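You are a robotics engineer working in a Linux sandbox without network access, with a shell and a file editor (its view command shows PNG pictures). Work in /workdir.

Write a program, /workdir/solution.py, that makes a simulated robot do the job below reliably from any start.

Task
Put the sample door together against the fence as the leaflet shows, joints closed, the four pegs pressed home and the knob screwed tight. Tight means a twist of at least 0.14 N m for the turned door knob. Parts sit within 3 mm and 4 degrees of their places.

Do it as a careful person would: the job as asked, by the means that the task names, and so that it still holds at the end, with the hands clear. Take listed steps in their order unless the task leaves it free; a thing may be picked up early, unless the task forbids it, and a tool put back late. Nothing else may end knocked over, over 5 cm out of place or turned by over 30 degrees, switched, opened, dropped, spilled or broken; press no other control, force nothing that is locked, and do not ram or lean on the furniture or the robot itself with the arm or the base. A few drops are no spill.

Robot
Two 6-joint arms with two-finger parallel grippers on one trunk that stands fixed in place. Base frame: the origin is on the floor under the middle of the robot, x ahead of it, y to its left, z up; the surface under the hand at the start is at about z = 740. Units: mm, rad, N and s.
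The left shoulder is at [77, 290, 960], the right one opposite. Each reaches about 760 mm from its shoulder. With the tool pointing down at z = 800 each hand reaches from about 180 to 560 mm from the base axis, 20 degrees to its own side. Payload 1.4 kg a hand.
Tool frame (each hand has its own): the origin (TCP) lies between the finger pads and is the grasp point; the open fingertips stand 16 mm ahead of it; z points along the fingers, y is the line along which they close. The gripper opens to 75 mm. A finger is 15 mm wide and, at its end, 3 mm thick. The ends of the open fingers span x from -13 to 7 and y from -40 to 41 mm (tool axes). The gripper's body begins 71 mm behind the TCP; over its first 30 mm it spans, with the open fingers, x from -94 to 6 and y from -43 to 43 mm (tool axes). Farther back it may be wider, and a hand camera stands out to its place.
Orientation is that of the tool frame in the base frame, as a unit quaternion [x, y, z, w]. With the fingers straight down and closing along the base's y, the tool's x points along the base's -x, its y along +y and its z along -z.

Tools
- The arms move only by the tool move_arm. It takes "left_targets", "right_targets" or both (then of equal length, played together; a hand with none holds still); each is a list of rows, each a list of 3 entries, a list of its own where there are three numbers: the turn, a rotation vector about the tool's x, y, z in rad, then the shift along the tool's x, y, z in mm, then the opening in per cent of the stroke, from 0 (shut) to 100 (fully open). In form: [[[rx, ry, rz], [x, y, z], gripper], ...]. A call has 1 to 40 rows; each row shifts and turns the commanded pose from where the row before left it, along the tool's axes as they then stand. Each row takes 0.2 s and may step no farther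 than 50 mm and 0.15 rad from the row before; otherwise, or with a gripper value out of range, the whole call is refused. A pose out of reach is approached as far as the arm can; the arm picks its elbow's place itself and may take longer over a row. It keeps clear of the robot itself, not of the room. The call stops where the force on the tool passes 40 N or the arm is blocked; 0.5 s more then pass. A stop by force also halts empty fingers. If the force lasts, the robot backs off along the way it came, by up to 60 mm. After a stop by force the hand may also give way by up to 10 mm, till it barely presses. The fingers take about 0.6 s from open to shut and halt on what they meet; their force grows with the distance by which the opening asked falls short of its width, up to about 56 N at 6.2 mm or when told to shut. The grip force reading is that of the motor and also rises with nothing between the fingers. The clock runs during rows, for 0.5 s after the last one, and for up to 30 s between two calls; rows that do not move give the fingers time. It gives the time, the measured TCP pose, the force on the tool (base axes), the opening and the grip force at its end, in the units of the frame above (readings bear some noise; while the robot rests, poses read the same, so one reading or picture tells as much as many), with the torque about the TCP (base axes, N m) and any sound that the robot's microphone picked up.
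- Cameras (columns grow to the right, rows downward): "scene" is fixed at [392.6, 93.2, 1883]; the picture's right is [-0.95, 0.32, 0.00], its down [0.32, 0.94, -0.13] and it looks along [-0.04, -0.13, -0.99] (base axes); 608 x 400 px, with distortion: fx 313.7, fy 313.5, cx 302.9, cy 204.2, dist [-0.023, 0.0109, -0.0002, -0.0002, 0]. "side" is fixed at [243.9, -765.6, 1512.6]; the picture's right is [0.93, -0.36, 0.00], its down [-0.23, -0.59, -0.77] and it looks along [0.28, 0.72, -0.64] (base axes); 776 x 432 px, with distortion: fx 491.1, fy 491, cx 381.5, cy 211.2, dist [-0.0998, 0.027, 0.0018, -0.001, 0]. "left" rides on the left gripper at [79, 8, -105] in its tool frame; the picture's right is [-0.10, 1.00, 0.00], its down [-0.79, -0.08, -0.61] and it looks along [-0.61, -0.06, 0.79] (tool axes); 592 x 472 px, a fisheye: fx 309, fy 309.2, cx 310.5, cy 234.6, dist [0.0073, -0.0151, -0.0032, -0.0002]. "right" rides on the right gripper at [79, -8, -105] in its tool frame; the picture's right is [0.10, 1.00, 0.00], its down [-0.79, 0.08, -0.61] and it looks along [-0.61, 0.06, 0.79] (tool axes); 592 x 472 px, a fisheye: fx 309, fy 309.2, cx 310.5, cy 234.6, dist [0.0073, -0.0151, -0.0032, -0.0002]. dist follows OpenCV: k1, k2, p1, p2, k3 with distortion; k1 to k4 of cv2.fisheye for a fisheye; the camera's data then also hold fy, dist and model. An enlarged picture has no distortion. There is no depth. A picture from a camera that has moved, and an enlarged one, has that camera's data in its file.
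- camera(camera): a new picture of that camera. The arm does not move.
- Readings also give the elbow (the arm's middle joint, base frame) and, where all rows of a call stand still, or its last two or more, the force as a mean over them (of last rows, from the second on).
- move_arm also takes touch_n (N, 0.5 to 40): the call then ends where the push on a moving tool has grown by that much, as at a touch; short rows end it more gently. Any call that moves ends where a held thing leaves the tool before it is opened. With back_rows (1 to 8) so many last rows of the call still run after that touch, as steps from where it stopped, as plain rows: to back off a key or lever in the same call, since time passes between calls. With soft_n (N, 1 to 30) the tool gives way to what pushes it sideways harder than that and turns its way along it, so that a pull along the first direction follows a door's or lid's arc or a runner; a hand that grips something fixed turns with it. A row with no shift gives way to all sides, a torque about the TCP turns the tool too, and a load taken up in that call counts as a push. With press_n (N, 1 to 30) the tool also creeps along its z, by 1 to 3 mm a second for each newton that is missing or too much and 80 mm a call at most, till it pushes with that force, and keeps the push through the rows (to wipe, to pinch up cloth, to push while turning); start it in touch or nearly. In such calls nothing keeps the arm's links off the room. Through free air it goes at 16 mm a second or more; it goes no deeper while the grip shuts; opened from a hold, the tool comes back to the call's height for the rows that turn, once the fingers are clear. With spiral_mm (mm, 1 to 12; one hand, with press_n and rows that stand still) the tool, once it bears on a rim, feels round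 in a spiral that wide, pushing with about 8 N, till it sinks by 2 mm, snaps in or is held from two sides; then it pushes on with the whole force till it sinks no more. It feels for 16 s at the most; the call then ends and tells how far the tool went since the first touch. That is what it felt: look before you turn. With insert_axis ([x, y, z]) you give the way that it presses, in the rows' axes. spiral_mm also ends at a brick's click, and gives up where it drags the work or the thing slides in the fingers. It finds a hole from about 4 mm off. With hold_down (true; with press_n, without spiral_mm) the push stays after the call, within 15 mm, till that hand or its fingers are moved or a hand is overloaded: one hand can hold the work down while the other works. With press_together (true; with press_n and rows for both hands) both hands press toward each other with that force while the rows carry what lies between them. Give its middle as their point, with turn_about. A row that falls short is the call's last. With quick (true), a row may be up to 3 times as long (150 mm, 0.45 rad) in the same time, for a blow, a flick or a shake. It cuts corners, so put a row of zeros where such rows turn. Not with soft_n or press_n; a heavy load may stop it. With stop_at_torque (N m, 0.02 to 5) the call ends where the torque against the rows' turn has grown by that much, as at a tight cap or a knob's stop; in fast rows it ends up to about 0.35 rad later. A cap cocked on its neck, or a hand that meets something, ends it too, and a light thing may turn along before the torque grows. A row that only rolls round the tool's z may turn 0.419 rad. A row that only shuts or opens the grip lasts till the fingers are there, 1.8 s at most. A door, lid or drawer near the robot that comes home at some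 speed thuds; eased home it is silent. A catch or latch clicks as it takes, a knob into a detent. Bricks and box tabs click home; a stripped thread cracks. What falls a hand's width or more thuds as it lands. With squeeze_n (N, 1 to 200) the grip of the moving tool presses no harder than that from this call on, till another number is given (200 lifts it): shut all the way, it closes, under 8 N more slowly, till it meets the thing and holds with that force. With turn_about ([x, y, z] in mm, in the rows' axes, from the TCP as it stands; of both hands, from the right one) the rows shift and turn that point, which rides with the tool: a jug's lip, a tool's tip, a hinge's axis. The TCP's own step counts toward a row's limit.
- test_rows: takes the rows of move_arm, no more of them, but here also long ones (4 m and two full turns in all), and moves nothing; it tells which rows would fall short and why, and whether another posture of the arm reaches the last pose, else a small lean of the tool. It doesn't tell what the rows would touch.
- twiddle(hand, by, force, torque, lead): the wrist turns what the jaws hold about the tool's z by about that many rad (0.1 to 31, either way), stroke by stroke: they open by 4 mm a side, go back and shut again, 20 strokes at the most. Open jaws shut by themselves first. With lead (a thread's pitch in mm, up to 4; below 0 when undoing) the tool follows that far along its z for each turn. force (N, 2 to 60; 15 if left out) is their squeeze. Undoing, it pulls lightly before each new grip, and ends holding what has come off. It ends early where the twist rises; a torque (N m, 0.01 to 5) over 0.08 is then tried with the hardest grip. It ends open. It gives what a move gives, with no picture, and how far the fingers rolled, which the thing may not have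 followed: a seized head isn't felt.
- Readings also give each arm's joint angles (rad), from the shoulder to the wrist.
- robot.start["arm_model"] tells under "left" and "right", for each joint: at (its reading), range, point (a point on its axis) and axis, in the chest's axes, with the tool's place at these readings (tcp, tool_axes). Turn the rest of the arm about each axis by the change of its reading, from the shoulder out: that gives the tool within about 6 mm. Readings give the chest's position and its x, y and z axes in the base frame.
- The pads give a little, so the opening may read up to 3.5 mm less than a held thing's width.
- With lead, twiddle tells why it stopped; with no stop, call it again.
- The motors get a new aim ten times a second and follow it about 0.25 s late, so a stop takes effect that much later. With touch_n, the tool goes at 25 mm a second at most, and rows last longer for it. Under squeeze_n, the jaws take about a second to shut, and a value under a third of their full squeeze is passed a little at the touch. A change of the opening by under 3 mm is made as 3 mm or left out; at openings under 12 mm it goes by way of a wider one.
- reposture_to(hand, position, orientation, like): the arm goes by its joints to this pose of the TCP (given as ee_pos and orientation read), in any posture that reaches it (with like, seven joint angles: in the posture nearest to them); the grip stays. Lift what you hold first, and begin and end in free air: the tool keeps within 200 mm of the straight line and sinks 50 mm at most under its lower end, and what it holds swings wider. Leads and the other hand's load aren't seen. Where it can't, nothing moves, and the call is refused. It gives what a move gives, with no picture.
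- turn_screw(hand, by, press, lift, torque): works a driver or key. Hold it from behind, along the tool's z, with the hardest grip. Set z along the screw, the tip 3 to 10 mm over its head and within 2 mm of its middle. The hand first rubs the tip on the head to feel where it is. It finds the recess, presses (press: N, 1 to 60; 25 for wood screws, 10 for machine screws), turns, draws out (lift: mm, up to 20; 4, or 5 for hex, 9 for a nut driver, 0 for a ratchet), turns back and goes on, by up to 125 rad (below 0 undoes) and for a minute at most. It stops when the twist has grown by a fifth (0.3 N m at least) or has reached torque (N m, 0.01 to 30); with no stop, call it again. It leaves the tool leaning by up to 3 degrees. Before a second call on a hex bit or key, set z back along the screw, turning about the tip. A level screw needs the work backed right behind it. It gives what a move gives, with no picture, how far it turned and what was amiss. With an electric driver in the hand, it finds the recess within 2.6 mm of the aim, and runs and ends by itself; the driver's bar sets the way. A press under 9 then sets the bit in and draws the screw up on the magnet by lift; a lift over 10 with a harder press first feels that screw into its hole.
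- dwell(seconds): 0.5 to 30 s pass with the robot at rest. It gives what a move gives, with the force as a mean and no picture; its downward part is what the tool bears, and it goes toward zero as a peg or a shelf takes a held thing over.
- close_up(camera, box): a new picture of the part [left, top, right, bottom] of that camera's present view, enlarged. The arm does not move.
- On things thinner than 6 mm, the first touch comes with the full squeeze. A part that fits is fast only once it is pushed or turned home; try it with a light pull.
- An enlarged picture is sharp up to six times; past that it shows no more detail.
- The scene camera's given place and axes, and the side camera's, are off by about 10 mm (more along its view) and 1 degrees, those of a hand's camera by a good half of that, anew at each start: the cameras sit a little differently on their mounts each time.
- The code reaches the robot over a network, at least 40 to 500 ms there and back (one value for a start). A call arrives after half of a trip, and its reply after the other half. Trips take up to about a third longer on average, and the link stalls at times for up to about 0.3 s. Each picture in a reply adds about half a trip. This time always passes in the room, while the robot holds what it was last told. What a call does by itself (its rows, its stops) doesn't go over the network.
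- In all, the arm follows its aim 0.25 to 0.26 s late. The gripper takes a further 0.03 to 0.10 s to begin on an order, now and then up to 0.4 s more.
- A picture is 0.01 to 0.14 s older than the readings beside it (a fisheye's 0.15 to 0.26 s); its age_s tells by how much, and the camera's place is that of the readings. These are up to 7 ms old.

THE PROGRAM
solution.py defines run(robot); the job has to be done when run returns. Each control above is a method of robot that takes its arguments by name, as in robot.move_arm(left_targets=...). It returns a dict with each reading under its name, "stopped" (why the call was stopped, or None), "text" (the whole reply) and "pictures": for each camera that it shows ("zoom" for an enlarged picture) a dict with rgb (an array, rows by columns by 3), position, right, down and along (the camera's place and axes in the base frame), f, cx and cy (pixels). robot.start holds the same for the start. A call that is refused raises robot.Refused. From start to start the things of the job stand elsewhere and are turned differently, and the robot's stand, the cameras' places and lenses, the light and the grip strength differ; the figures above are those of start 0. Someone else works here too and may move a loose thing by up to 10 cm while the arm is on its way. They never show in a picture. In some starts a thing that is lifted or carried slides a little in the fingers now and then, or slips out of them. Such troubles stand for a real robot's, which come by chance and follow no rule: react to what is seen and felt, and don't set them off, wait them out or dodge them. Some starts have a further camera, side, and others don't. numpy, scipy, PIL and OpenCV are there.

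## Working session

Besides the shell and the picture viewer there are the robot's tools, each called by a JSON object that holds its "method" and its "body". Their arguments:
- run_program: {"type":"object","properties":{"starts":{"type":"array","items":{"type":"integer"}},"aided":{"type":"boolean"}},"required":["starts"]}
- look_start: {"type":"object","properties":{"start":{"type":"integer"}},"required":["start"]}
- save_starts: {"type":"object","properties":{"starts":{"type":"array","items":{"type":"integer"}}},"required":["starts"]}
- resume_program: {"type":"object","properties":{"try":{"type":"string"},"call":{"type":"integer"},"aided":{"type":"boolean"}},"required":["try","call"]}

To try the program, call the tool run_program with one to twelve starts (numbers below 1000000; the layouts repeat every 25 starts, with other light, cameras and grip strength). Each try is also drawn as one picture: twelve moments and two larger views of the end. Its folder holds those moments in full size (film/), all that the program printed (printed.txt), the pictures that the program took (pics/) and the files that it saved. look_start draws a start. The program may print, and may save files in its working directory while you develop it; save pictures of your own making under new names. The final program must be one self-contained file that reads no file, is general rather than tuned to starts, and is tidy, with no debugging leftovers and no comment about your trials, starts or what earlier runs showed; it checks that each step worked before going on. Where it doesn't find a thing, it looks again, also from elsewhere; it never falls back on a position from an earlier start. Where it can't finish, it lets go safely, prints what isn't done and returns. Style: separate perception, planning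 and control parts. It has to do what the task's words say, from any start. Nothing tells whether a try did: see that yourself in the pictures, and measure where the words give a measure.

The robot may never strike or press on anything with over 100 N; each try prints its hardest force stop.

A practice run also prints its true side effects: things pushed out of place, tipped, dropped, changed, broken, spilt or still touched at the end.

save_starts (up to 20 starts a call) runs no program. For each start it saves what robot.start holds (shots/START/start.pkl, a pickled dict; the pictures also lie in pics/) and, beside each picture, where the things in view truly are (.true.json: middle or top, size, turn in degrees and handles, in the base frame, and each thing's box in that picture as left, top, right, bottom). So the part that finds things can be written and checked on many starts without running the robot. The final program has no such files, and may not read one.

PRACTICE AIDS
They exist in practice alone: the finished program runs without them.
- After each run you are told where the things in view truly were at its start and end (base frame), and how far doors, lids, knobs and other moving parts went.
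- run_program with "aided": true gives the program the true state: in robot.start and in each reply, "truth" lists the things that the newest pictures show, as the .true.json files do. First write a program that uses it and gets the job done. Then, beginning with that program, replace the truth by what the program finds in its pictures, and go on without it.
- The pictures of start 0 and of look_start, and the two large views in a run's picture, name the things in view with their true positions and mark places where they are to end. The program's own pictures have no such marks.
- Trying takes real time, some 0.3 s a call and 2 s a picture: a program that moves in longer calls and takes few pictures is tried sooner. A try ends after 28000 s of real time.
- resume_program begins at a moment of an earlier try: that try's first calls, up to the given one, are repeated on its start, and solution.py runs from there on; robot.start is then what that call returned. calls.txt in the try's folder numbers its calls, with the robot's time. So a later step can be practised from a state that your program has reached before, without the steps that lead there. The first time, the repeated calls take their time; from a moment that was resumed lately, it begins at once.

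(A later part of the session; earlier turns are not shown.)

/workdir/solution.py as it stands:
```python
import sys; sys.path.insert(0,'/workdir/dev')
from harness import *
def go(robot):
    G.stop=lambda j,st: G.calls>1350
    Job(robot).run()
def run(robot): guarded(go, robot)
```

```bash
cd /workdir && cat dev/harness.py && cat build.py && cat dev/show.sh
```

```text
"""dev: logging hooks. use: from harness import *; hook(robot)"""
import sys; sys.path.insert(0,'/workdir/dev')
import lib
from lib import *
import traceback,os
class G: n=0; K=None; truth=[]; f=None; robot=None; calls=0; t=0; pics=True; stop=None
def log(*a):
    if G.f is None: G.f=open('log.txt','w')
    print(f'[{G.calls}]',*a,file=G.f); G.f.flush()
def v(x,n=1): return '('+' '.join(f'{a:.{n}f}' for a in np.ravel(x))+')'
def ps(P): return v([*P[:3,3],np.degrees(yaw_of(P)),np.degrees(lean_of(P))])
def ts(T): return v([*T[:3,3],np.degrees(heading(T)),np.degrees(np.arccos(np.clip(-T[2,2],-1,1)))])
def es(e): return v(np.r_[e[:3],np.degrees(e[3:])])
class Logged:
    def __init__(s,r): s._r=r; s.start=r.start; s.Refused=r.Refused
    def __getattr__(s,name):
        f=getattr(s._r,name)
        def call(**k):
            out=f(**k); G.calls+=1; G.t=out.get('t',G.t)
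            if 'truth' in out and out.get('pictures'): G.truth=out['truth']
            opts={a:b for a,b in k.items() if 'targets' not in a}
            opts.pop('squeeze_n',0)
            if out.get('stopped') or (name not in('camera','close_up') and opts): log(name,opts,'STOP:',out.get('stopped'),[(a,b) for a,b in out.items() if not any(a.startswith(p) for p in('left_','right_','chest','text','truth','pictures','stopped','left joints','right joints'))])
            elif any('heard' in a or 'sound' in a or 'reach' in a for a in out): log(name,[(a,b) for a,b in out.items() if 'heard' in a or 'sound' in a or 'reach' in a])
            return out
        return call
def truth_of(part):
    if G.K is None: return ''
    c=[t for t in G.truth if KINDS.get(t['name'])==part.kind]
    if not c: return 'T?'
    t=min(c,key=lambda t:np.linalg.norm(carry(inverse(G.K),t['centre'])-part.middle))
    return 'T'+v([*(carry(inverse(G.K),t['centre'])-part.middle),wrap(np.radians(t['yaw']+(-90 if part.kind=='tongued stile' else 90)))*57.3,t['tilt']])
def trace(cls,name,show):
    f=getattr(cls,name)
    def g(self,*a,**k):
        n=G.calls
        try: r=f(self,*a,**k)
        except Trouble as e: log(name,'TROUBLE',e); raise
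        s=show(self,r,G.calls-n,*a,**k)
        if s is not None: log(name,s)
        return r
    setattr(cls,name,g)
def show_look(b,r,n,arm,*unsure):
    view,fit=r; G.n+=1
    if G.pics: cv2.imwrite(f'v{G.n:03d}.jpg',draw(view,b.bodies+view.riders,1.5),[1,80])
    d=gap(arm.calibration.camera,view.pose); tool=view.pose@inverse(arm.mount); d=gap(arm.calibration.camera@inverse(arm.mount),tool)
    s=f'#{G.n} {arm.side[0]} {ts(tool)} sh {fit.share:.2f}/{fit.count} d{es(d)} n{n}'
    for p in list(unsure)+([arm.held] if arm.held else []): s+=f' | {p.kind[:7]} {ps(p.pose)} {fit.shares.get(p,-1):.2f}/{fit.counts.get(p,0)} {truth_of(p)}'
    low=[f'{p.kind[:5]}{v(p.pose[:2,3],0)}{fit.shares[p]:.2f}/{fit.counts[p]}' for p in b.parts if fit.counts.get(p,0)>100 and fit.shares[p]<.4]
    return s+(' LOW '+' '.join(low) if low else '')
RAW=[]
def door(w): log('DOOR',' '.join(f'{p.kind[:5]}{ps(p.pose)}{truth_of(p)}' for p in w.bench.parts if abs(p.pose[1,3])<140))
def hook(robot):
    if 'truth' in robot.start:
        k=[t for t in robot.start['truth'] if 'kit' in t['name']]
        if k: G.K=flat(*k[0]['centre'][:2],0,757)
    trace(Bench,'look',show_look)
    trace(Bench,'survey',lambda b,r,n:' '.join(f'{p.kind[:7]}{ps(p.pose)}' for p in b.parts))
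    trace(Bench,'inspect',lambda b,r,n,arm,p:f'{p.kind} {ps(p.pose)}')
    trace(Arm,'settle',lambda a,r,n,T,tol,point=(0,0,0),**k:f'{n}x left {es(a.error(T,point))}' if n else None)
    trace(Arm,'line',lambda a,r,n,T,*x,**k:f'{ts(T)} err {es(a.error(T))} F{v(a.reply[a.side+"_wrist_force"])}'+(f' load {ps(a.load)}' if a.held else '')+(f' f{v(x[1],0)}' if len(x)>1 and np.any(x[1]) else ''))
    trace(Arm,'push',lambda a,r,n,q,f,p:f'f{v(f,0)} F{v(a.reply[a.side+"_wrist_force"])} load {ps(a.load)}')
    trace(Arm,'thrust',lambda a,r,n,q,f0,f,p:f'f{v(f,0)} F{v(a.reply[a.side+"_wrist_force"])} load {ps(a.load)}')
    trace(Arm,'dip',lambda a,r,n,d,p:f'{d:.1f} -> {ps(a.load) if a.held else ts(a.tool)}')
    trace(Arm,'orbit',lambda a,r,n,s0,c,ang,*x,**k:f'{np.degrees(ang):.0f} -> {ts(a.tool)} lag{v(np.degrees(a.command-a.joints-a.lag.lead(a.joints,0)))} tw {a.twist:.2f} M{v(a.reply[a.side+"_torque"],2)} F{v(a.reply[a.side+"_wrist_force"])} w{a.opening} g{a.reply[a.side+"_gripper_force"]}'+(f' load {ps(a.load)}' if a.held else ''))
    trace(Arm,'swing',lambda a,r,n,T,*x,**k:f'{a.side[0]} {ts(T)} err {es(a.error(T))}')
    trace(Worker,'pick',lambda w,r,n,arm,p,g:f'{p.kind} opening {arm.opening} force {arm.reply[arm.side+"_gripper_force"]}')
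    trace(Planner,'fetch',lambda w,r,n,p,*a:f'{p.kind} '+(f'{r[0].side} grip {ts(r[1].tool)} open {r[1].opening:.0f} final {r[2]}' if r else 'None'))
    trace(Seeker,'missed',lambda s,r,n,o:f'{v(o,2)} next {v(s.best(),2)}')
    run0=Arm.run; raw=open('raw.txt','w'); dg=lambda x:v(np.degrees(x),2)
    def run(a,path,force=None,point=TIP):
        q0=a.joints
        try: run0(a,path,force,point)
        finally: print(f'[{G.calls}]',a.side[0],len(path),'q',v(np.degrees(a.joints),1),'want',dg(path[-1]-q0),'miss',dg(a.joints-path[-1]),'lag',dg(a.command-a.joints),'bias',dg(a.lag.lead(a.joints,0)),'M',v(a.reply[a.side+'_torque'],2),'F',v(a.reply[a.side+'_wrist_force']),'el',v(a.reply[a.side+'_elbow'],0),'' if force is None else 'touch',file=raw,flush=True)
    Arm.run=run
    adv=Job.advance
    def advance(j):
        if not j.bench.stale:
            G.step=getattr(G,'step',0)+1; st=j.next_step(); checkpoint(j,f'{G.calls}'); log('=====',st and st[0],f't={G.t:.0f} real={time.time()-G.t0:.0f}')
            if G.stop and G.stop(j,st): raise KeyError('stop')
        return adv(j)
    Job.advance=advance; G.t0=time.time()
    G.robot=Logged(robot); return G.robot
def guarded(f,robot):
    t=time.time()
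    try: f(hook(robot))
    except Exception: log(traceback.format_exc()); print(traceback.format_exc()[-900:])
    print('real %.0f s, cpu %.0f s, looks %d'%(time.time()-t,time.process_time(),G.n))

class _P(pickle.Pickler):
    def persistent_id(s,o): return 'robot' if isinstance(o,Logged) else None
class _U(pickle.Unpickler):
    def persistent_load(s,i): return G.robot
def checkpoint(w,name):
    with open(f'cp_{name}.pkl','wb') as f: _P(f).dump((w,G.calls,G.K,G.n))
    door(w)
def restore(path):
    w,G.calls,G.K,G.n=_U(open('/workdir/runs/'+path,'rb')).load()
    b=w.bench; N={s.name:s for s in SLOTS}
    if getattr(w.door,'pegged',None): w.door.pegged={N[k.name]:p for k,p in w.door.pegged.items()}
    w.pushes=collections.Counter({N[k.name]:p for k,p in w.pushes.items()})
    if not hasattr(w,'silent'): w.silent=collections.Counter()
    for a in w.worker.arms: a.snaps=getattr(a,'snaps',0)
    for p in w.bench.parts+[a.held for a in w.worker.arms if a.held]: p.shape=SHAPES[p.kind]
    b.kit.shape=SHAPES['kit']
    if not hasattr(b,'mistaken'): b.mistaken=[]
    if not hasattr(w,'begun'): w.begun=set()
    if not hasattr(b,'ties'):
        b.ties={}; b.built_in=set(); w.door.pegged=None; w.tight=False; f=w.door.filled()
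        for sl in BOARDS:
            if sl in f and sl.lacking(f[sl])<3: b.tie(f[sl],f[GROOVED],f[GROOVED].pose@inverse(GROOVED.place)@sl.place)
        for sl,sd in HOLES if b.fastened else ():
            h=w.door.hole(sl,sd,f[sl]); p=w.door.standing_at('peg',h)
            if p in b.fastened: b.tie(p,f[sl],raised(h,-15)); w.door.pegged=f; b.built_in.update(f.values())
    return w
def pick_cp(robot,*paths):
    """the checkpoint whose time matches this resume"""
    def t(p):
        run,n=p.split(':'); return next(float(l.split()[1]) for l in open(f'/workdir/runs/{run}/calls.txt') if l.split()[0]==n)
    p=min(paths,key=lambda p:abs(t(p)-robot.start['t'])); return p.replace(':','/cp_')+'.pkl'
import glob,sys
out=''.join(open(f).read() for f in sorted(glob.glob('/workdir/src/*.py')))
open(sys.argv[1] if len(sys.argv)>1 else '/workdir/solution.py','w').write(out)
#!/bin/bash
# show.sh run from to [grep -v pattern]
awk -F'[][]' -v a=$2 -v b=$3 '$2>=a && $2<=b' /workdir/runs/$1/log.txt | grep -vE "DOOR|survey|inspect${4:+|$4}" | sed -E 's/ F\([^)]*\)//; s/ n[0-9] \|//; s/ d\(([^ ]+ [^ ]+ [^ ]+) [^)]*\)/ d(\1)/; s/ err \(([^ ]+ [^ ]+ [^ ]+) [^)]*\)/ e(\1)/; s/-0\.0/0/g; s/\.0([ )])/\1/g; s/; the commanded pose.*//' | cut -c1-${W:-170}
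```

{"method": "run_program", "body": {"starts": [407,415,412,419,401,421,410,402,409,414,417,420], "aided": true}}

```text
start 407: the program ran to its end; ended at 1418 s after 731 calls; force stops 0; side effects: none; picture: runs/042_start407/film.png
truly, at the start (base frame, mm): tongued stile middle [394.0, -375.0, 771.0], turned 90.0 degrees; tenoned rail middle [550.0, -285.0, 766.0], turned -90.0 degrees; tenoned rail middle [550.0, -360.0, 766.0], turned -90.0 degrees; tongued board middle [370.0, 223.0, 766.0], turned -107.0 degrees; tongued board middle [474.0, 225.0, 766.0], turned -90.0 degrees; tongued board middle [548.0, 225.0, 766.0], turned -90.0 degrees; tongued board middle [622.0, 225.0, 766.0], turned -90.0 degrees; walnut peg middle [515.0, -455.0, 776.0], turned 0.0 degrees; walnut peg middle [553.0, -455.0, 776.0], turned 0.0 degrees; walnut peg middle [591.0, -455.0, 776.0], turned 0.0 degrees; walnut peg middle [629.0, -455.0, 776.0], turned 0.0 degrees; turned door knob middle [493.0, -492.0, 771.0], turned 75.0 degrees; sample door kit board middle [510.0, -80.0, 755.0], turned -90.0 degrees; grooved stile middle [622.0, -80.0, 766.0], turned -90.0 degrees
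truly, at the end (base frame, mm): tongued stile middle [442.0, -81.0, 771.0], turned 90.0 degrees; tenoned rail middle [531.0, 31.0, 766.0], turned 91.0 degrees; tenoned rail middle [531.0, -191.0, 766.0], turned -89.0 degrees; tongued board middle [588.0, -79.0, 766.0], turned -90.0 degrees; tongued board middle [551.0, -79.0, 766.0], turned -90.0 degrees; tongued board middle [515.0, -80.0, 766.0], turned -90.0 degrees; tongued board middle [479.0, -80.0, 766.0], turned -90.0 degrees; walnut peg middle [617.0, -189.0, 777.0], turned 31.0 degrees; walnut peg middle [617.0, 31.0, 777.0], turned 48.0 degrees; walnut peg middle [446.0, -191.0, 777.0], turned 32.0 degrees; walnut peg middle [446.0, 29.0, 777.0], turned 57.0 degrees; turned door knob middle [440.0, -81.0, 789.0], turned -88.0 degrees
The door is finished.
real 2132 s, cpu 121 s, looks 156

start 415: the program ran to its end; ended at 1603 s after 845 calls; force stops 0; side effects: none; picture: runs/042_start415/film.png
truly, at the start (base frame, mm): tongued stile middle [394.0, -275.0, 771.0], turned 90.0 degrees; tenoned rail middle [550.0, -185.0, 766.0], turned -90.0 degrees; tenoned rail middle [550.0, -260.0, 766.0], turned -90.0 degrees; tongued board middle [333.0, 236.0, 749.0], turned -91.0 degrees; tongued board middle [474.0, 325.0, 766.0], turned -90.0 degrees; tongued board middle [548.0, 325.0, 766.0], turned -90.0 degrees; tongued board middle [622.0, 325.0, 766.0], turned -90.0 degrees; walnut peg middle [515.0, -355.0, 776.0], turned 0.0 degrees; walnut peg middle [553.0, -355.0, 776.0], turned 0.0 degrees; walnut peg middle [591.0, -355.0, 776.0], turned 0.0 degrees; walnut peg middle [629.0, -355.0, 776.0], turned 0.0 degrees; turned door knob middle [460.0, -364.0, 771.0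], turned -177.0 degrees; sample door kit board middle [510.0, 20.0, 755.0], turned -90.0 degrees; grooved stile middle [622.0, 20.0, 766.0], turned -90.0 degrees
truly, at the end (base frame, mm): tongued stile middle [443.0, 20.0, 771.0], turned 90.0 degrees; tenoned rail middle [531.0, 131.0, 766.0], turned 90.0 degrees; tenoned rail middle [531.0, -91.0, 766.0], turned -90.0 degrees; tongued board middle [588.0, 20.0, 766.0], turned -90.0 degrees; tongued board middle [552.0, 20.0, 766.0], turned -90.0 degrees; tongued board middle [516.0, 20.0, 766.0], turned -90.0 degrees; tongued board middle [480.0, 21.0, 766.0], turned -90.0 degrees; walnut peg middle [617.0, -90.0, 777.0], turned 32.0 degrees; walnut peg middle [617.0, 130.0, 777.0], turned 91.0 degrees; walnut peg middle [446.0, -90.0, 777.0], turned 38.0 degrees; walnut peg middle [446.0, 130.0, 777.0], turned 59.0 degrees; turned door knob middle [440.0, 20.0, 789.0], turned -58.0 degrees
While laying board 2: the left arm stopped short: stopped in row 6 (left hand): the held thing left the tool; the commanded pose is now the measured one.
The door is finished.
real 2393 s, cpu 148 s, looks 192

start 412: the program ran to its end; ended at 1749 s after 948 calls; force stops 0; side effects: none; picture: runs/042_start412/film.png
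truly, at the start (base frame, mm): tongued stile middle [348.0, -283.0, 767.0], turned -79.0 degrees; tenoned rail middle [550.0, -135.0, 766.0], turned -90.0 degrees; tenoned rail middle [550.0, -210.0, 766.0], turned -90.0 degrees; tongued board middle [400.0, 375.0, 766.0], turned -90.0 degrees; tongued board middle [453.0, 413.0, 766.0], turned -90.0 degrees; tongued board middle [548.0, 375.0, 766.0], turned -90.0 degrees; tongued board middle [622.0, 375.0, 766.0], turned -90.0 degrees; walnut peg middle [515.0, -305.0, 776.0], turned 0.0 degrees; walnut peg middle [553.0, -305.0, 776.0], turned 0.0 degrees; walnut peg middle [591.0, -305.0, 776.0], turned 0.0 degrees; walnut peg middle [629.0, -305.0, 776.0], turned 0.0 degrees; turned door knob middle [483.0, -267.0, 771.0], turned -60.0 degrees; sample door kit board middle [510.0, 70.0, 755.0], turned -90.0 degrees; grooved stile middle [622.0, 70.0, 766.0], turned -90.0 degrees
truly, at the end (base frame, mm): tongued stile middle [442.0, 70.0, 771.0], turned 90.0 degrees; tenoned rail middle [530.0, 182.0, 766.0], turned 90.0 degrees; tenoned rail middle [531.0, -40.0, 766.0], turned -90.0 degrees; tongued board middle [587.0, 71.0, 766.0], turned -90.0 degrees; tongued board middle [551.0, 71.0, 766.0], turned -90.0 degrees; tongued board middle [515.0, 71.0, 766.0], turned -90.0 degrees; tongued board middle [479.0, 70.0, 766.0], turned -90.0 degrees; walnut peg middle [616.0, -39.0, 777.0], turned 28.0 degrees; walnut peg middle [616.0, 181.0, 777.0], turned 60.0 degrees; walnut peg middle [446.0, -40.0, 777.0], turned 36.0 degrees; walnut peg middle [445.0, 180.0, 777.0], turned 116.0 degrees; turned door knob middle [439.0, 70.0, 789.0], turned 109.0 degrees
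While pressing peg 3 home: the peg hasn't snapped in.
The door is finished.
real 2612 s, cpu 166 s, looks 205

start 419: the program ran to its end; ended at 1492 s after 822 calls; force stops 0; side effects: none; picture: runs/042_start419/film.png
truly, at the start (base frame, mm): tongued stile middle [366.0, -415.0, 771.0], turned 78.0 degrees; tenoned rail middle [550.0, -235.0, 766.0], turned -90.0 degrees; tenoned rail middle [548.0, -338.0, 766.0], turned 88.0 degrees; tongued board middle [400.0, 275.0, 766.0], turned -90.0 degrees; tongued board middle [474.0, 275.0, 766.0], turned -90.0 degrees; tongued board middle [548.0, 275.0, 766.0], turned -90.0 degrees; tongued board middle [622.0, 275.0, 766.0], turned -90.0 degrees; walnut peg middle [515.0, -405.0, 776.0], turned 0.0 degrees; walnut peg middle [553.0, -405.0, 776.0], turned 0.0 degrees; walnut peg middle [591.0, -405.0, 776.0], turned 0.0 degrees; walnut peg middle [629.0, -405.0, 776.0], turned 0.0 degrees; turned door knob middle [460.0, -405.0, 771.0], turned 0.0 degrees; sample door kit board middle [510.0, -30.0, 755.0], turned -90.0 degrees; grooved stile middle [622.0, -30.0, 766.0], turned -90.0 degrees
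truly, at the end (base frame, mm): tongued stile middle [442.0, -31.0, 771.0], turned 90.0 degrees; tenoned rail middle [531.0, 81.0, 766.0], turned 91.0 degrees; tenoned rail middle [531.0, -141.0, 766.0], turned -89.0 degrees; tongued board middle [588.0, -29.0, 766.0], turned -90.0 degrees; tongued board middle [552.0, -29.0, 766.0], turned -90.0 degrees; tongued board middle [516.0, -30.0, 766.0], turned -90.0 degrees; tongued board middle [480.0, -30.0, 766.0], turned -90.0 degrees; walnut peg middle [617.0, -139.0, 777.0], turned 30.0 degrees; walnut peg middle [617.0, 81.0, 777.0], turned 48.0 degrees; walnut peg middle [446.0, -141.0, 777.0], turned 36.0 degrees; walnut peg middle [446.0, 79.0, 777.0], turned 57.0 degrees; turned door knob middle [440.0, -31.0, 789.0], turned 164.0 degrees
The door is finished.
real 2319 s, cpu 141 s, looks 175

start 401: the program ran to its end; ended at 1438 s after 810 calls; force stops 0; side effects: none; picture: runs/042_start401/film.png
truly, at the start (base frame, mm): tongued stile middle [344.0, -275.0, 771.0], turned 90.0 degrees; tenoned rail middle [500.0, -185.0, 766.0], turned -90.0 degrees; tenoned rail middle [500.0, -260.0, 766.0], turned -90.0 degrees; tongued board middle [288.0, 405.0, 755.0], turned 83.0 degrees; tongued board middle [424.0, 325.0, 766.0], turned -90.0 degrees; tongued board middle [498.0, 325.0, 766.0], turned -90.0 degrees; tongued board middle [572.0, 325.0, 766.0], turned -90.0 degrees; walnut peg middle [465.0, -355.0, 776.0], turned 0.0 degrees; walnut peg middle [503.0, -355.0, 776.0], turned 0.0 degrees; walnut peg middle [541.0, -355.0, 776.0], turned 0.0 degrees; walnut peg middle [579.0, -355.0, 776.0], turned 0.0 degrees; turned door knob middle [447.0, -310.0, 771.0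], turned 170.0 degrees; sample door kit board middle [460.0, 20.0, 755.0], turned -90.0 degrees; grooved stile middle [572.0, 20.0, 766.0], turned -90.0 degrees
truly, at the end (base frame, mm): tongued stile middle [392.0, 20.0, 771.0], turned 90.0 degrees; tenoned rail middle [481.0, 131.0, 766.0], turned 90.0 degrees; tenoned rail middle [481.0, -91.0, 766.0], turned -90.0 degrees; tongued board middle [466.0, 19.0, 766.0], turned -90.0 degrees; tongued board middle [538.0, 20.0, 766.0], turned -90.0 degrees; tongued board middle [502.0, 20.0, 766.0], turned -90.0 degrees; tongued board middle [430.0, 19.0, 766.0], turned -90.0 degrees; walnut peg middle [567.0, -90.0, 777.0], turned 34.0 degrees; walnut peg middle [567.0, 130.0, 777.0], turned 122.0 degrees; walnut peg middle [396.0, -90.0, 777.0], turned 41.0 degrees; walnut peg middle [396.0, 130.0, 777.0], turned 62.0 degrees; turned door knob middle [390.0, 20.0, 789.0], turned -32.0 degrees
The door is finished.
real 2182 s, cpu 140 s, looks 181

start 421: the program ran to its end; ended at 1327 s after 768 calls; force stops 0; side effects: none; picture: runs/042_start421/film.png
truly, at the start (base frame, mm): tongued stile middle [394.0, -375.0, 771.0], turned 90.0 degrees; tenoned rail middle [550.0, -285.0, 766.0], turned -90.0 degrees; tenoned rail middle [550.0, -360.0, 766.0], turned -90.0 degrees; tongued board middle [400.0, 225.0, 766.0], turned -90.0 degrees; tongued board middle [474.0, 225.0, 766.0], turned -90.0 degrees; tongued board middle [548.0, 225.0, 766.0], turned -90.0 degrees; tongued board middle [622.0, 225.0, 766.0], turned -90.0 degrees; walnut peg middle [515.0, -455.0, 776.0], turned 0.0 degrees; walnut peg middle [553.0, -455.0, 776.0], turned 0.0 degrees; walnut peg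 middle [591.0, -455.0, 776.0], turned 0.0 degrees; walnut peg middle [629.0, -455.0, 776.0], turned 0.0 degrees; turned door knob middle [460.0, -455.0, 771.0], turned 0.0 degrees; sample door kit board middle [510.0, -80.0, 755.0], turned -90.0 degrees; grooved stile middle [622.0, -80.0, 766.0], turned -90.0 degrees
truly, at the end (base frame, mm): tongued stile middle [442.0, -80.0, 771.0], turned 90.0 degrees; tenoned rail middle [531.0, 31.0, 766.0], turned 90.0 degrees; tenoned rail middle [531.0, -191.0, 766.0], turned -90.0 degrees; tongued board middle [588.0, -79.0, 766.0], turned -90.0 degrees; tongued board middle [552.0, -79.0, 766.0], turned -90.0 degrees; tongued board middle [516.0, -79.0, 766.0], turned -90.0 degrees; tongued board middle [480.0, -80.0, 766.0], turned -90.0 degrees; walnut peg middle [617.0, -190.0, 777.0], turned 29.0 degrees; walnut peg middle [617.0, 30.0, 777.0], turned 47.0 degrees; walnut peg middle [446.0, -190.0, 777.0], turned 31.0 degrees; walnut peg middle [446.0, 30.0, 777.0], turned 54.0 degrees; turned door knob middle [440.0, -80.0, 789.0], turned 159.0 degrees
The door is finished.
real 1991 s, cpu 125 s, looks 167

start 410: the program ran to its end; ended at 1297 s after 673 calls; force stops 0; side effects: none; picture: runs/042_start410/film.png
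truly, at the start (base frame, mm): tongued stile middle [389.0, -381.0, 771.0], turned 88.0 degrees; tenoned rail middle [550.0, -235.0, 766.0], turned -90.0 degrees; tenoned rail middle [550.0, -310.0, 766.0], turned -90.0 degrees; tongued board middle [400.0, 275.0, 766.0], turned -90.0 degrees; tongued board middle [474.0, 275.0, 766.0], turned -90.0 degrees; tongued board middle [548.0, 275.0, 766.0], turned -90.0 degrees; tongued board middle [622.0, 275.0, 766.0], turned -90.0 degrees; walnut peg middle [515.0, -405.0, 776.0], turned 0.0 degrees; walnut peg middle [553.0, -405.0, 776.0], turned 0.0 degrees; walnut peg middle [591.0, -405.0, 776.0], turned 0.0 degrees; walnut peg middle [629.0, -405.0, 776.0], turned 0.0 degrees; turned door knob middle [468.0, -443.0, 771.0], turned -87.0 degrees; sample door kit board middle [510.0, -30.0, 755.0], turned -90.0 degrees
truly, at the end (base frame, mm): tongued stile middle [443.0, -30.0, 771.0], turned 90.0 degrees; tenoned rail middle [531.0, 81.0, 766.0], turned 90.0 degrees; tenoned rail middle [531.0, -141.0, 766.0], turned -90.0 degrees; tongued board middle [588.0, -30.0, 766.0], turned -90.0 degrees; tongued board middle [552.0, -30.0, 766.0], turned -90.0 degrees; tongued board middle [516.0, -30.0, 766.0], turned -90.0 degrees; tongued board middle [480.0, -30.0, 766.0], turned -90.0 degrees; walnut peg middle [617.0, -140.0, 777.0], turned 31.0 degrees; walnut peg middle [617.0, 80.0, 777.0], turned 48.0 degrees; walnut peg middle [446.0, -140.0, 777.0], turned 36.0 degrees; walnut peg middle [446.0, 80.0, 777.0], turned 57.0 degrees; turned door knob middle [440.0, -30.0, 789.0], turned 81.0 degrees
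The door is finished.
real 1944 s, cpu 110 s, looks 147

start 402: the program ran to its end; ended at 1520 s after 871 calls; force stops 0; side effects: none; picture: runs/042_start402/film.png
truly, at the start (base frame, mm): tongued stile middle [364.0, -322.0, 771.0], turned -94.0 degrees; tenoned rail middle [550.0, -235.0, 766.0], turned -90.0 degrees; tenoned rail middle [550.0, -310.0, 766.0], turned -90.0 degrees; tongued board middle [391.0, 231.0, 766.0], turned -82.0 degrees; tongued board middle [474.0, 275.0, 766.0], turned -90.0 degrees; tongued board middle [548.0, 275.0, 766.0], turned -90.0 degrees; tongued board middle [622.0, 275.0, 766.0], turned -90.0 degrees; walnut peg middle [515.0, -405.0, 776.0], turned 0.0 degrees; walnut peg middle [553.0, -405.0, 776.0], turned 0.0 degrees; walnut peg middle [591.0, -405.0, 776.0], turned 0.0 degrees; walnut peg middle [629.0, -405.0, 776.0], turned 0.0 degrees; turned door knob middle [431.0, -370.0, 771.0], turned -124.0 degrees; sample door kit board middle [510.0, -30.0, 755.0], turned -90.0 degrees; grooved stile middle [622.0, -30.0, 766.0], turned -90.0 degrees
truly, at the end (base frame, mm): tongued stile middle [442.0, -30.0, 771.0], turned 90.0 degrees; tenoned rail middle [531.0, 81.0, 766.0], turned 90.0 degrees; tenoned rail middle [531.0, -141.0, 766.0], turned -90.0 degrees; tongued board middle [588.0, -29.0, 766.0], turned -90.0 degrees; tongued board middle [552.0, -29.0, 766.0], turned -90.0 degrees; tongued board middle [516.0, -29.0, 766.0], turned -90.0 degrees; tongued board middle [480.0, -30.0, 766.0], turned -90.0 degrees; walnut peg middle [617.0, -139.0, 777.0], turned 30.0 degrees; walnut peg middle [617.0, 81.0, 777.0], turned 112.0 degrees; walnut peg middle [446.0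, -140.0, 777.0], turned 34.0 degrees; walnut peg middle [446.0, 80.0, 777.0], turned 56.0 degrees; turned door knob middle [440.0, -30.0, 789.0], turned 32.0 degrees
The door is finished.
real 2310 s, cpu 146 s, looks 203

start 409: the program ran to its end; ended at 1377 s after 748 calls; force stops 0; side effects: none; picture: runs/042_start409/film.png
truly, at the start (base frame, mm): tongued stile middle [394.0, -325.0, 771.0], turned 90.0 degrees; tenoned rail middle [550.0, -235.0, 766.0], turned -90.0 degrees; tenoned rail middle [550.0, -310.0, 766.0], turned -90.0 degrees; tongued board middle [400.0, 275.0, 766.0], turned -90.0 degrees; tongued board middle [474.0, 275.0, 766.0], turned -90.0 degrees; tongued board middle [560.0, 277.0, 766.0], turned 95.0 degrees; tongued board middle [622.0, 275.0, 766.0], turned -90.0 degrees; walnut peg middle [515.0, -405.0, 776.0], turned 0.0 degrees; walnut peg middle [553.0, -405.0, 776.0], turned 0.0 degrees; walnut peg middle [591.0, -405.0, 776.0], turned 0.0 degrees; walnut peg middle [629.0, -405.0, 776.0], turned 0.0 degrees; turned door knob middle [457.0, -381.0, 771.0], turned 119.0 degrees; sample door kit board middle [510.0, -30.0, 755.0], turned -90.0 degrees; grooved stile middle [622.0, -30.0, 766.0], turned -90.0 degrees
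truly, at the end (base frame, mm): tongued stile middle [443.0, -30.0, 771.0], turned 90.0 degrees; tenoned rail middle [531.0, 81.0, 766.0], turned 90.0 degrees; tenoned rail middle [531.0, -141.0, 766.0], turned -90.0 degrees; tongued board middle [588.0, -30.0, 766.0], turned -90.0 degrees; tongued board middle [552.0, -30.0, 766.0], turned -90.0 degrees; tongued board middle [516.0, -29.0, 766.0], turned -90.0 degrees; tongued board middle [480.0, -29.0, 766.0], turned -90.0 degrees; walnut peg middle [617.0, -140.0, 777.0], turned 30.0 degrees; walnut peg middle [617.0, 80.0, 777.0], turned 108.0 degrees; walnut peg middle [446.0, -140.0, 777.0], turned 35.0 degrees; walnut peg middle [446.0, 80.0, 777.0], turned 60.0 degrees; turned door knob middle [440.0, -30.0, 789.0], turned -77.0 degrees
The door is finished.
real 2091 s, cpu 124 s, looks 164

start 414: the program ran to its end; ended at 1313 s after 674 calls; force stops 0; side effects: none; picture: runs/042_start414/film.png
truly, at the start (base frame, mm): tongued stile middle [394.0, -325.0, 771.0], turned 90.0 degrees; tenoned rail middle [550.0, -235.0, 766.0], turned -90.0 degrees; tenoned rail middle [550.0, -310.0, 766.0], turned -90.0 degrees; tongued board middle [377.0, 203.0, 766.0], turned -111.0 degrees; tongued board middle [474.0, 275.0, 766.0], turned -90.0 degrees; tongued board middle [548.0, 275.0, 766.0], turned -90.0 degrees; tongued board middle [622.0, 275.0, 766.0], turned -90.0 degrees; walnut peg middle [515.0, -405.0, 776.0], turned 0.0 degrees; walnut peg middle [553.0, -405.0, 776.0], turned 0.0 degrees; walnut peg middle [591.0, -405.0, 776.0], turned 0.0 degrees; walnut peg middle [629.0, -405.0, 776.0], turned 0.0 degrees; turned door knob middle [460.0, -405.0, 771.0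], turned 0.0 degrees; sample door kit board middle [510.0, -30.0, 755.0], turned -90.0 degrees; grooved stile middle [622.0, -30.0, 766.0], turned -90.0 degrees
truly, at the end (base frame, mm): tongued stile middle [443.0, -30.0, 771.0], turned 90.0 degrees; tenoned rail middle [531.0, 81.0, 766.0], turned 90.0 degrees; tenoned rail middle [531.0, -141.0, 766.0], turned -90.0 degrees; tongued board middle [588.0, -30.0, 766.0], turned -90.0 degrees; tongued board middle [552.0, -30.0, 766.0], turned -90.0 degrees; tongued board middle [516.0, -30.0, 766.0], turned -90.0 degrees; tongued board middle [480.0, -30.0, 766.0], turned -90.0 degrees; walnut peg middle [617.0, -141.0, 777.0], turned 30.0 degrees; walnut peg middle [617.0, 79.0, 777.0], turned 103.0 degrees; walnut peg middle [446.0, -140.0, 777.0], turned 33.0 degrees; walnut peg middle [446.0, 80.0, 777.0], turned 55.0 degrees; turned door knob middle [440.0, -30.0, 789.0], turned 153.0 degrees
The door is finished.
real 1935 s, cpu 117 s, looks 154

start 417: the program ran to its end; ended at 1497 s after 757 calls; force stops 0; side effects: none; picture: runs/042_start417/film.png
truly, at the start (base frame, mm): tongued stile middle [394.0, -375.0, 771.0], turned 90.0 degrees; tenoned rail middle [550.0, -285.0, 766.0], turned -90.0 degrees; tenoned rail middle [550.0, -360.0, 766.0], turned -90.0 degrees; tongued board middle [400.0, 225.0, 766.0], turned -90.0 degrees; tongued board middle [474.0, 225.0, 766.0], turned -90.0 degrees; tongued board middle [548.0, 225.0, 766.0], turned -90.0 degrees; tongued board middle [622.0, 225.0, 766.0], turned -90.0 degrees; walnut peg middle [515.0, -455.0, 776.0], turned 0.0 degrees; walnut peg middle [553.0, -455.0, 776.0], turned 0.0 degrees; walnut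 peg middle [591.0, -455.0, 776.0], turned 0.0 degrees; walnut peg middle [629.0, -455.0, 776.0], turned 0.0 degrees; turned door knob middle [475.0, -420.0, 771.0], turned 118.0 degrees; sample door kit board middle [510.0, -80.0, 755.0], turned -90.0 degrees; grooved stile middle [622.0, -80.0, 766.0], turned -90.0 degrees
truly, at the end (base frame, mm): tongued stile middle [442.0, -81.0, 771.0], turned 90.0 degrees; tenoned rail middle [531.0, 31.0, 766.0], turned 91.0 degrees; tenoned rail middle [531.0, -191.0, 766.0], turned -89.0 degrees; tongued board middle [588.0, -79.0, 766.0], turned -90.0 degrees; tongued board middle [552.0, -79.0, 766.0], turned -90.0 degrees; tongued board middle [516.0, -80.0, 766.0], turned -90.0 degrees; tongued board middle [480.0, -80.0, 766.0], turned -90.0 degrees; walnut peg middle [617.0, -189.0, 777.0], turned 30.0 degrees; walnut peg middle [617.0, 31.0, 777.0], turned 49.0 degrees; walnut peg middle [446.0, -191.0, 777.0], turned 32.0 degrees; walnut peg middle [446.0, 29.0, 777.0], turned 56.0 degrees; turned door knob middle [440.0, -81.0, 789.0], turned -88.0 degrees
While screwing the knob tight: the knob hasn't come tight on its seat.
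The door is finished.
real 2173 s, cpu 121 s, looks 164

start 420: the program ran to its end; ended at 1392 s after 666 calls; force stops 0; side effects: none; picture: runs/042_start420/film.png
truly, at the start (base frame, mm): tongued stile middle [344.0, -325.0, 771.0], turned 90.0 degrees; tenoned rail middle [500.0, -235.0, 766.0], turned -90.0 degrees; tenoned rail middle [500.0, -310.0, 766.0], turned -90.0 degrees; tongued board middle [350.0, 275.0, 766.0], turned -90.0 degrees; tongued board middle [424.0, 275.0, 766.0], turned -90.0 degrees; tongued board middle [498.0, 275.0, 766.0], turned -90.0 degrees; tongued board middle [572.0, 275.0, 766.0], turned -90.0 degrees; walnut peg middle [465.0, -405.0, 776.0], turned 0.0 degrees; walnut peg middle [503.0, -405.0, 776.0], turned 0.0 degrees; walnut peg middle [541.0, -405.0, 776.0], turned 0.0 degrees; walnut peg middle [579.0, -405.0, 776.0], turned 0.0 degrees; turned door knob middle [414.0, -421.0, 771.0], turned 41.0 degrees; sample door kit board middle [460.0, -30.0, 755.0], turned -90.0 degrees; grooved stile middle [572.0, -30.0, 766.0], turned -90.0 degrees
truly, at the end (base frame, mm): tongued stile middle [393.0, -31.0, 771.0], turned 90.0 degrees; tenoned rail middle [481.0, 80.0, 766.0], turned 90.0 degrees; tenoned rail middle [481.0, -142.0, 766.0], turned -90.0 degrees; tongued board middle [538.0, -30.0, 766.0], turned -90.0 degrees; tongued board middle [502.0, -30.0, 766.0], turned -90.0 degrees; tongued board middle [466.0, -31.0, 766.0], turned -90.0 degrees; tongued board middle [430.0, -31.0, 766.0], turned -90.0 degrees; walnut peg middle [567.0, -141.0, 777.0], turned 32.0 degrees; walnut peg middle [567.0, 79.0, 777.0], turned 50.0 degrees; walnut peg middle [396.0, -141.0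, 777.0], turned 39.0 degrees; walnut peg middle [396.0, 79.0, 777.0], turned 62.0 degrees; turned door knob middle [390.0, -31.0, 789.0], turned -147.0 degrees
The door is finished.
real 2072 s, cpu 107 s, looks 150
```

```bash
cd /workdir && cp -r src dev/src_042 && python3 build.py && python3 -c "
import solution; print(solution.run)" && wc solution.py && cat src/00_head.py && tail -30 src/70_job.py && grep -h "orbit" runs/042_start417/log.txt | cut -c1-220 | tail -30
```

```text
<function run at 0x7fcad7586520>
  2869  16539 139796 solution.py
"""Puts the sample door together against the fence of its kit board."""
import collections
import contextlib
import functools
import itertools
import math

import cv2
import numpy as np
from scipy.linalg import block_diag
from scipy.spatial import ConvexHull, cKDTree
from scipy.spatial.transform import Rotation
from scipy.special import ndtr

            self.tries.clear()
        self.tries[self.task] += 1
        method(*arguments)
        return False

    def run(self):
        self.task = "finding the parts"
        for _ in range(120):
            try:
                if self.advance():
                    self.worker.survey()
                    if self.next_step() is None:
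                        print("The door is finished.")
                        return
            except Trouble as trouble:
                print(f"While {self.task}: {trouble}.")
                self.tries["trouble"] += 0.4
                with contextlib.suppress(Trouble):
                    self.worker.recover()
            if max(self.tries.values(), default=0) > TRIES:
                break
        print(f"Not done: {self.task} and the steps after it.")
        with contextlib.suppress(Trouble):
            self.worker.recover()
            for arm in self.worker.arms:
                self.worker.park(arm)


def run(robot):
    Job(robot).run()
[544] orbit -215 -> (-74.3 5.2 48.0 -76.7 10.9) lag(0.4 3.2 0.3 1.7 -0.4 1.2) tw 0.07 M(0.00 0.04 0.07) F(-3.2 -2.4 6.1) w29.6 g51.4 load (-73.5 2.0 20.1 178.3 0.3)
[555] orbit -215 -> (-72.7 7.6 51.0 -78.2 10.9) lag(0.1 1.4 -0.3 0.5 -0.7 0.9) tw 0.06 M(-0.04 -0.04 0.06) F(-2.6 -1.7 -0.1) w47.4 g0.0
[556] orbit 215 -> (-67.8 -1.9 50.5 134.4 11.0) lag(-0.3 1.5 -0.8 0.9 0.7 -0.9) tw -0.03 M(0.01 0.02 -0.03) F(-3.1 -1.5 0.5) w47.4 g0.0
[560] orbit -215 -> (-72.3 2.2 49.6 -82.2 11.2) lag(0.2 3.0 0.6 1.0 -0.2 1.3) tw 0.10 M(-0.09 0.10 0.10) F(-2.3 -1.8 7.1) w30.0 g30.6
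[563] orbit 215 -> (-68.4 -1.2 50.3 135.0 10.8) lag(-0.3 1.6 -0.8 1.0 0.8 -0.8) tw -0.06 M(0.07 -0.01 -0.06) F(-1.4 -1.1 1.1) w47.0 g0.0
[568] orbit -215 -> (-73.9 2.0 48.4 -81.7 10.8) lag(-0.1 3.6 1.3 1.8 -0.4 1.3) tw 0.08 M(-0.17 0.12 0.08) F(0.9 0.7 6.6) w30.0 g29.9
[571] orbit 215 -> (-68.7 -2.8 51.3 135.2 10.7) lag(-0.2 1.7 -1.1 1.1 0.8 -0.7) tw -0.03 M(0.03 -0.02 -0.03) F(-3.1 -1.6 0.7) w46.6 g0.1
[575] orbit -215 -> (-73.9 5.1 48.6 -77.7 10.6) lag(0.1 2.0 -0.3 1.0 -0.2 1.5) tw 0.05 M(-0.12 -0.01 0.05) F(-2.0 -0.9 1.0) w30.0 g28.3
[578] orbit 215 -> (-68.6 -6.1 49.5 134.7 11.0) lag(-0.2 1.7 -1.0 0.9 0.8 -0.7) tw -0.02 M(0.06 0.00 -0.02) F(-2.1 -0.7 1.0) w47.0 g0.1
[582] orbit -215 -> (-74.6 5.8 49.7 -77.3 12.2) lag(0.1 2.2 -0.6 1.3 -0.5 1.3) tw 0.01 M(0.01 0.03 0.01) F(-2.9 -1.7 0.8) w29.6 g30.1
[585] orbit 215 -> (-69.6 -6.5 49.3 134.7 11.1) lag(-0.3 1.6 -0.9 0.6 0.7 -0.7) tw -0.03 M(0.03 -0.04 -0.03) F(-3.3 -1.8 0.2) w46.6 g0.1
[591] orbit -215 -> (-74.6 6.8 48.7 -77.6 12.0) lag(-0.0 2.2 -0.6 1.3 -0.4 1.1) tw 0.06 M(-0.12 0.05 0.06) F(-3.1 -1.4 2.6) w30.0 g30.3
[594] orbit 215 -> (-68.9 -4.9 47.9 134.5 11.0) lag(-0.3 1.6 -0.9 0.9 0.8 -0.9) tw -0.02 M(0.04 -0.01 -0.02) F(-3.2 -1.8 0.2) w46.6 g0.2
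[598] orbit -215 -> (-74.9 7.2 47.3 -77.3 11.8) lag(0.0 2.2 -0.7 1.5 -0.4 1.3) tw 0.04 M(-0.01 -0.02 0.04) F(-2.6 -1.3 2.5) w30.0 g28.7
[601] orbit 215 -> (-67.9 -3.4 47.6 134.9 11.1) lag(-0.3 1.5 -0.9 1.0 0.9 -0.7) tw -0.03 M(0.05 0.00 -0.03) F(-2.9 -1.8 1.0) w47.0 g0.0
[605] orbit -215 -> (-74.3 7.1 47.0 -79.1 11.9) lag(0.1 2.1 -0.5 1.3 -0.4 1.4) tw 0.02 M(-0.11 0.01 0.02) F(-2.0 -0.3 2.6) w30.0 g28.7
[608] orbit 215 -> (-67.9 -4.5 48.0 134.7 11.2) lag(-0.3 1.6 -0.9 0.9 1.0 -0.7) tw -0.02 M(0.04 -0.02 -0.02) F(-2.4 -1.1 0.3) w46.6 g0.0
[614] orbit -215 -> (-75.6 7.1 46.2 -79.7 10.5) lag(0.1 2.2 -0.7 1.2 -0.3 1.2) tw 0.04 M(-0.02 0.05 0.04) F(-2.5 -1.0 1.8) w29.6 g27.4
[617] orbit 215 -> (-69.0 -4.8 47.0 134.7 11.0) lag(-0.2 1.6 -1.1 0.9 0.8 -0.7) tw -0.01 M(0.06 0.01 -0.01) F(-1.9 -1.7 0.2) w46.6 g0.1
[621] orbit -215 -> (-75.4 6.5 47.0 -77.8 11.9) lag(0.0 2.3 -0.8 1.6 -0.6 1.7) tw 0.17 M(-0.12 0.05 0.17) F(-1.2 -1.7 2.0) w30.0 g27.8
[624] orbit 215 -> (-68.9 -4.5 45.0 134.8 11.1) lag(-0.3 1.6 -1.2 1.2 0.9 -0.7) tw -0.05 M(0.06 -0.01 -0.05) F(-1.1 -0.6 0.1) w46.6 g0.1
[630] orbit -215 -> (-77.7 4.0 42.2 -77.5 10.7) lag(-0.2 2.2 0.5 1.6 -0.5 2.9) tw 0.35 M(0.01 -0.01 0.35) F(0.5 -0.1 1.9) w30.0 g29.9
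[633] orbit 215 -> (-71.6 -2.7 47.3 135.1 10.9) lag(-0.2 1.6 -0.9 0.6 0.7 -0.8) tw 0.01 M(0.06 0.00 0.01) F(-2.9 -1.5 0.7) w47.0 g0.1
[638] orbit -215 -> (-77.1 5.8 47.4 -77.0 11.5) lag(-0.2 2.2 -0.9 1.5 -0.4 3.2) tw 0.36 M(0.00 0.03 0.36) F(-2.2 -0.8 1.8) w29.6 g30.3
[674] orbit -215 -> (-74.4 7.1 47.4 -78.1 10.8) lag(0.2 1.5 -0.8 1.0 -0.7 0.9) tw 0.01 M(0.01 -0.03 0.01) F(-1.4 -1.8 1.0) w46.6 g0.1
[675] orbit 215 -> (-71.8 -0.5 48.1 134.9 10.9) lag(-0.2 1.5 -0.7 0.7 0.7 -0.9) tw -0.02 M(0.04 0.00 -0.02) F(-1.7 -1.0 0.4) w46.6 g0.0
[679] orbit -215 -> (-73.9 5.2 43.9 -73.1 10.1) lag(-0.3 -1.0 0.8 1.7 0.0 3.8) tw 0.44 M(-0.09 -0.04 0.44) F(2.0 1.6 -1.2) w30.0 g29.7
[682] orbit 215 -> (-68.4 -2.4 47.2 135.1 11.0) lag(-0.1 1.6 -0.9 0.7 0.8 -0.7) tw -0.01 M(0.01 0.02 -0.01) F(-3.2 -1.5 0.6) w47.0 g0.0
[687] orbit -215 -> (-77.4 6.0 44.6 -79.7 11.7) lag(-0.3 2.0 -0.8 1.2 -0.3 2.7) tw 0.27 M(0.00 -0.03 0.27) F(-3.9 -1.7 1.2) w30.0 g28.0
```

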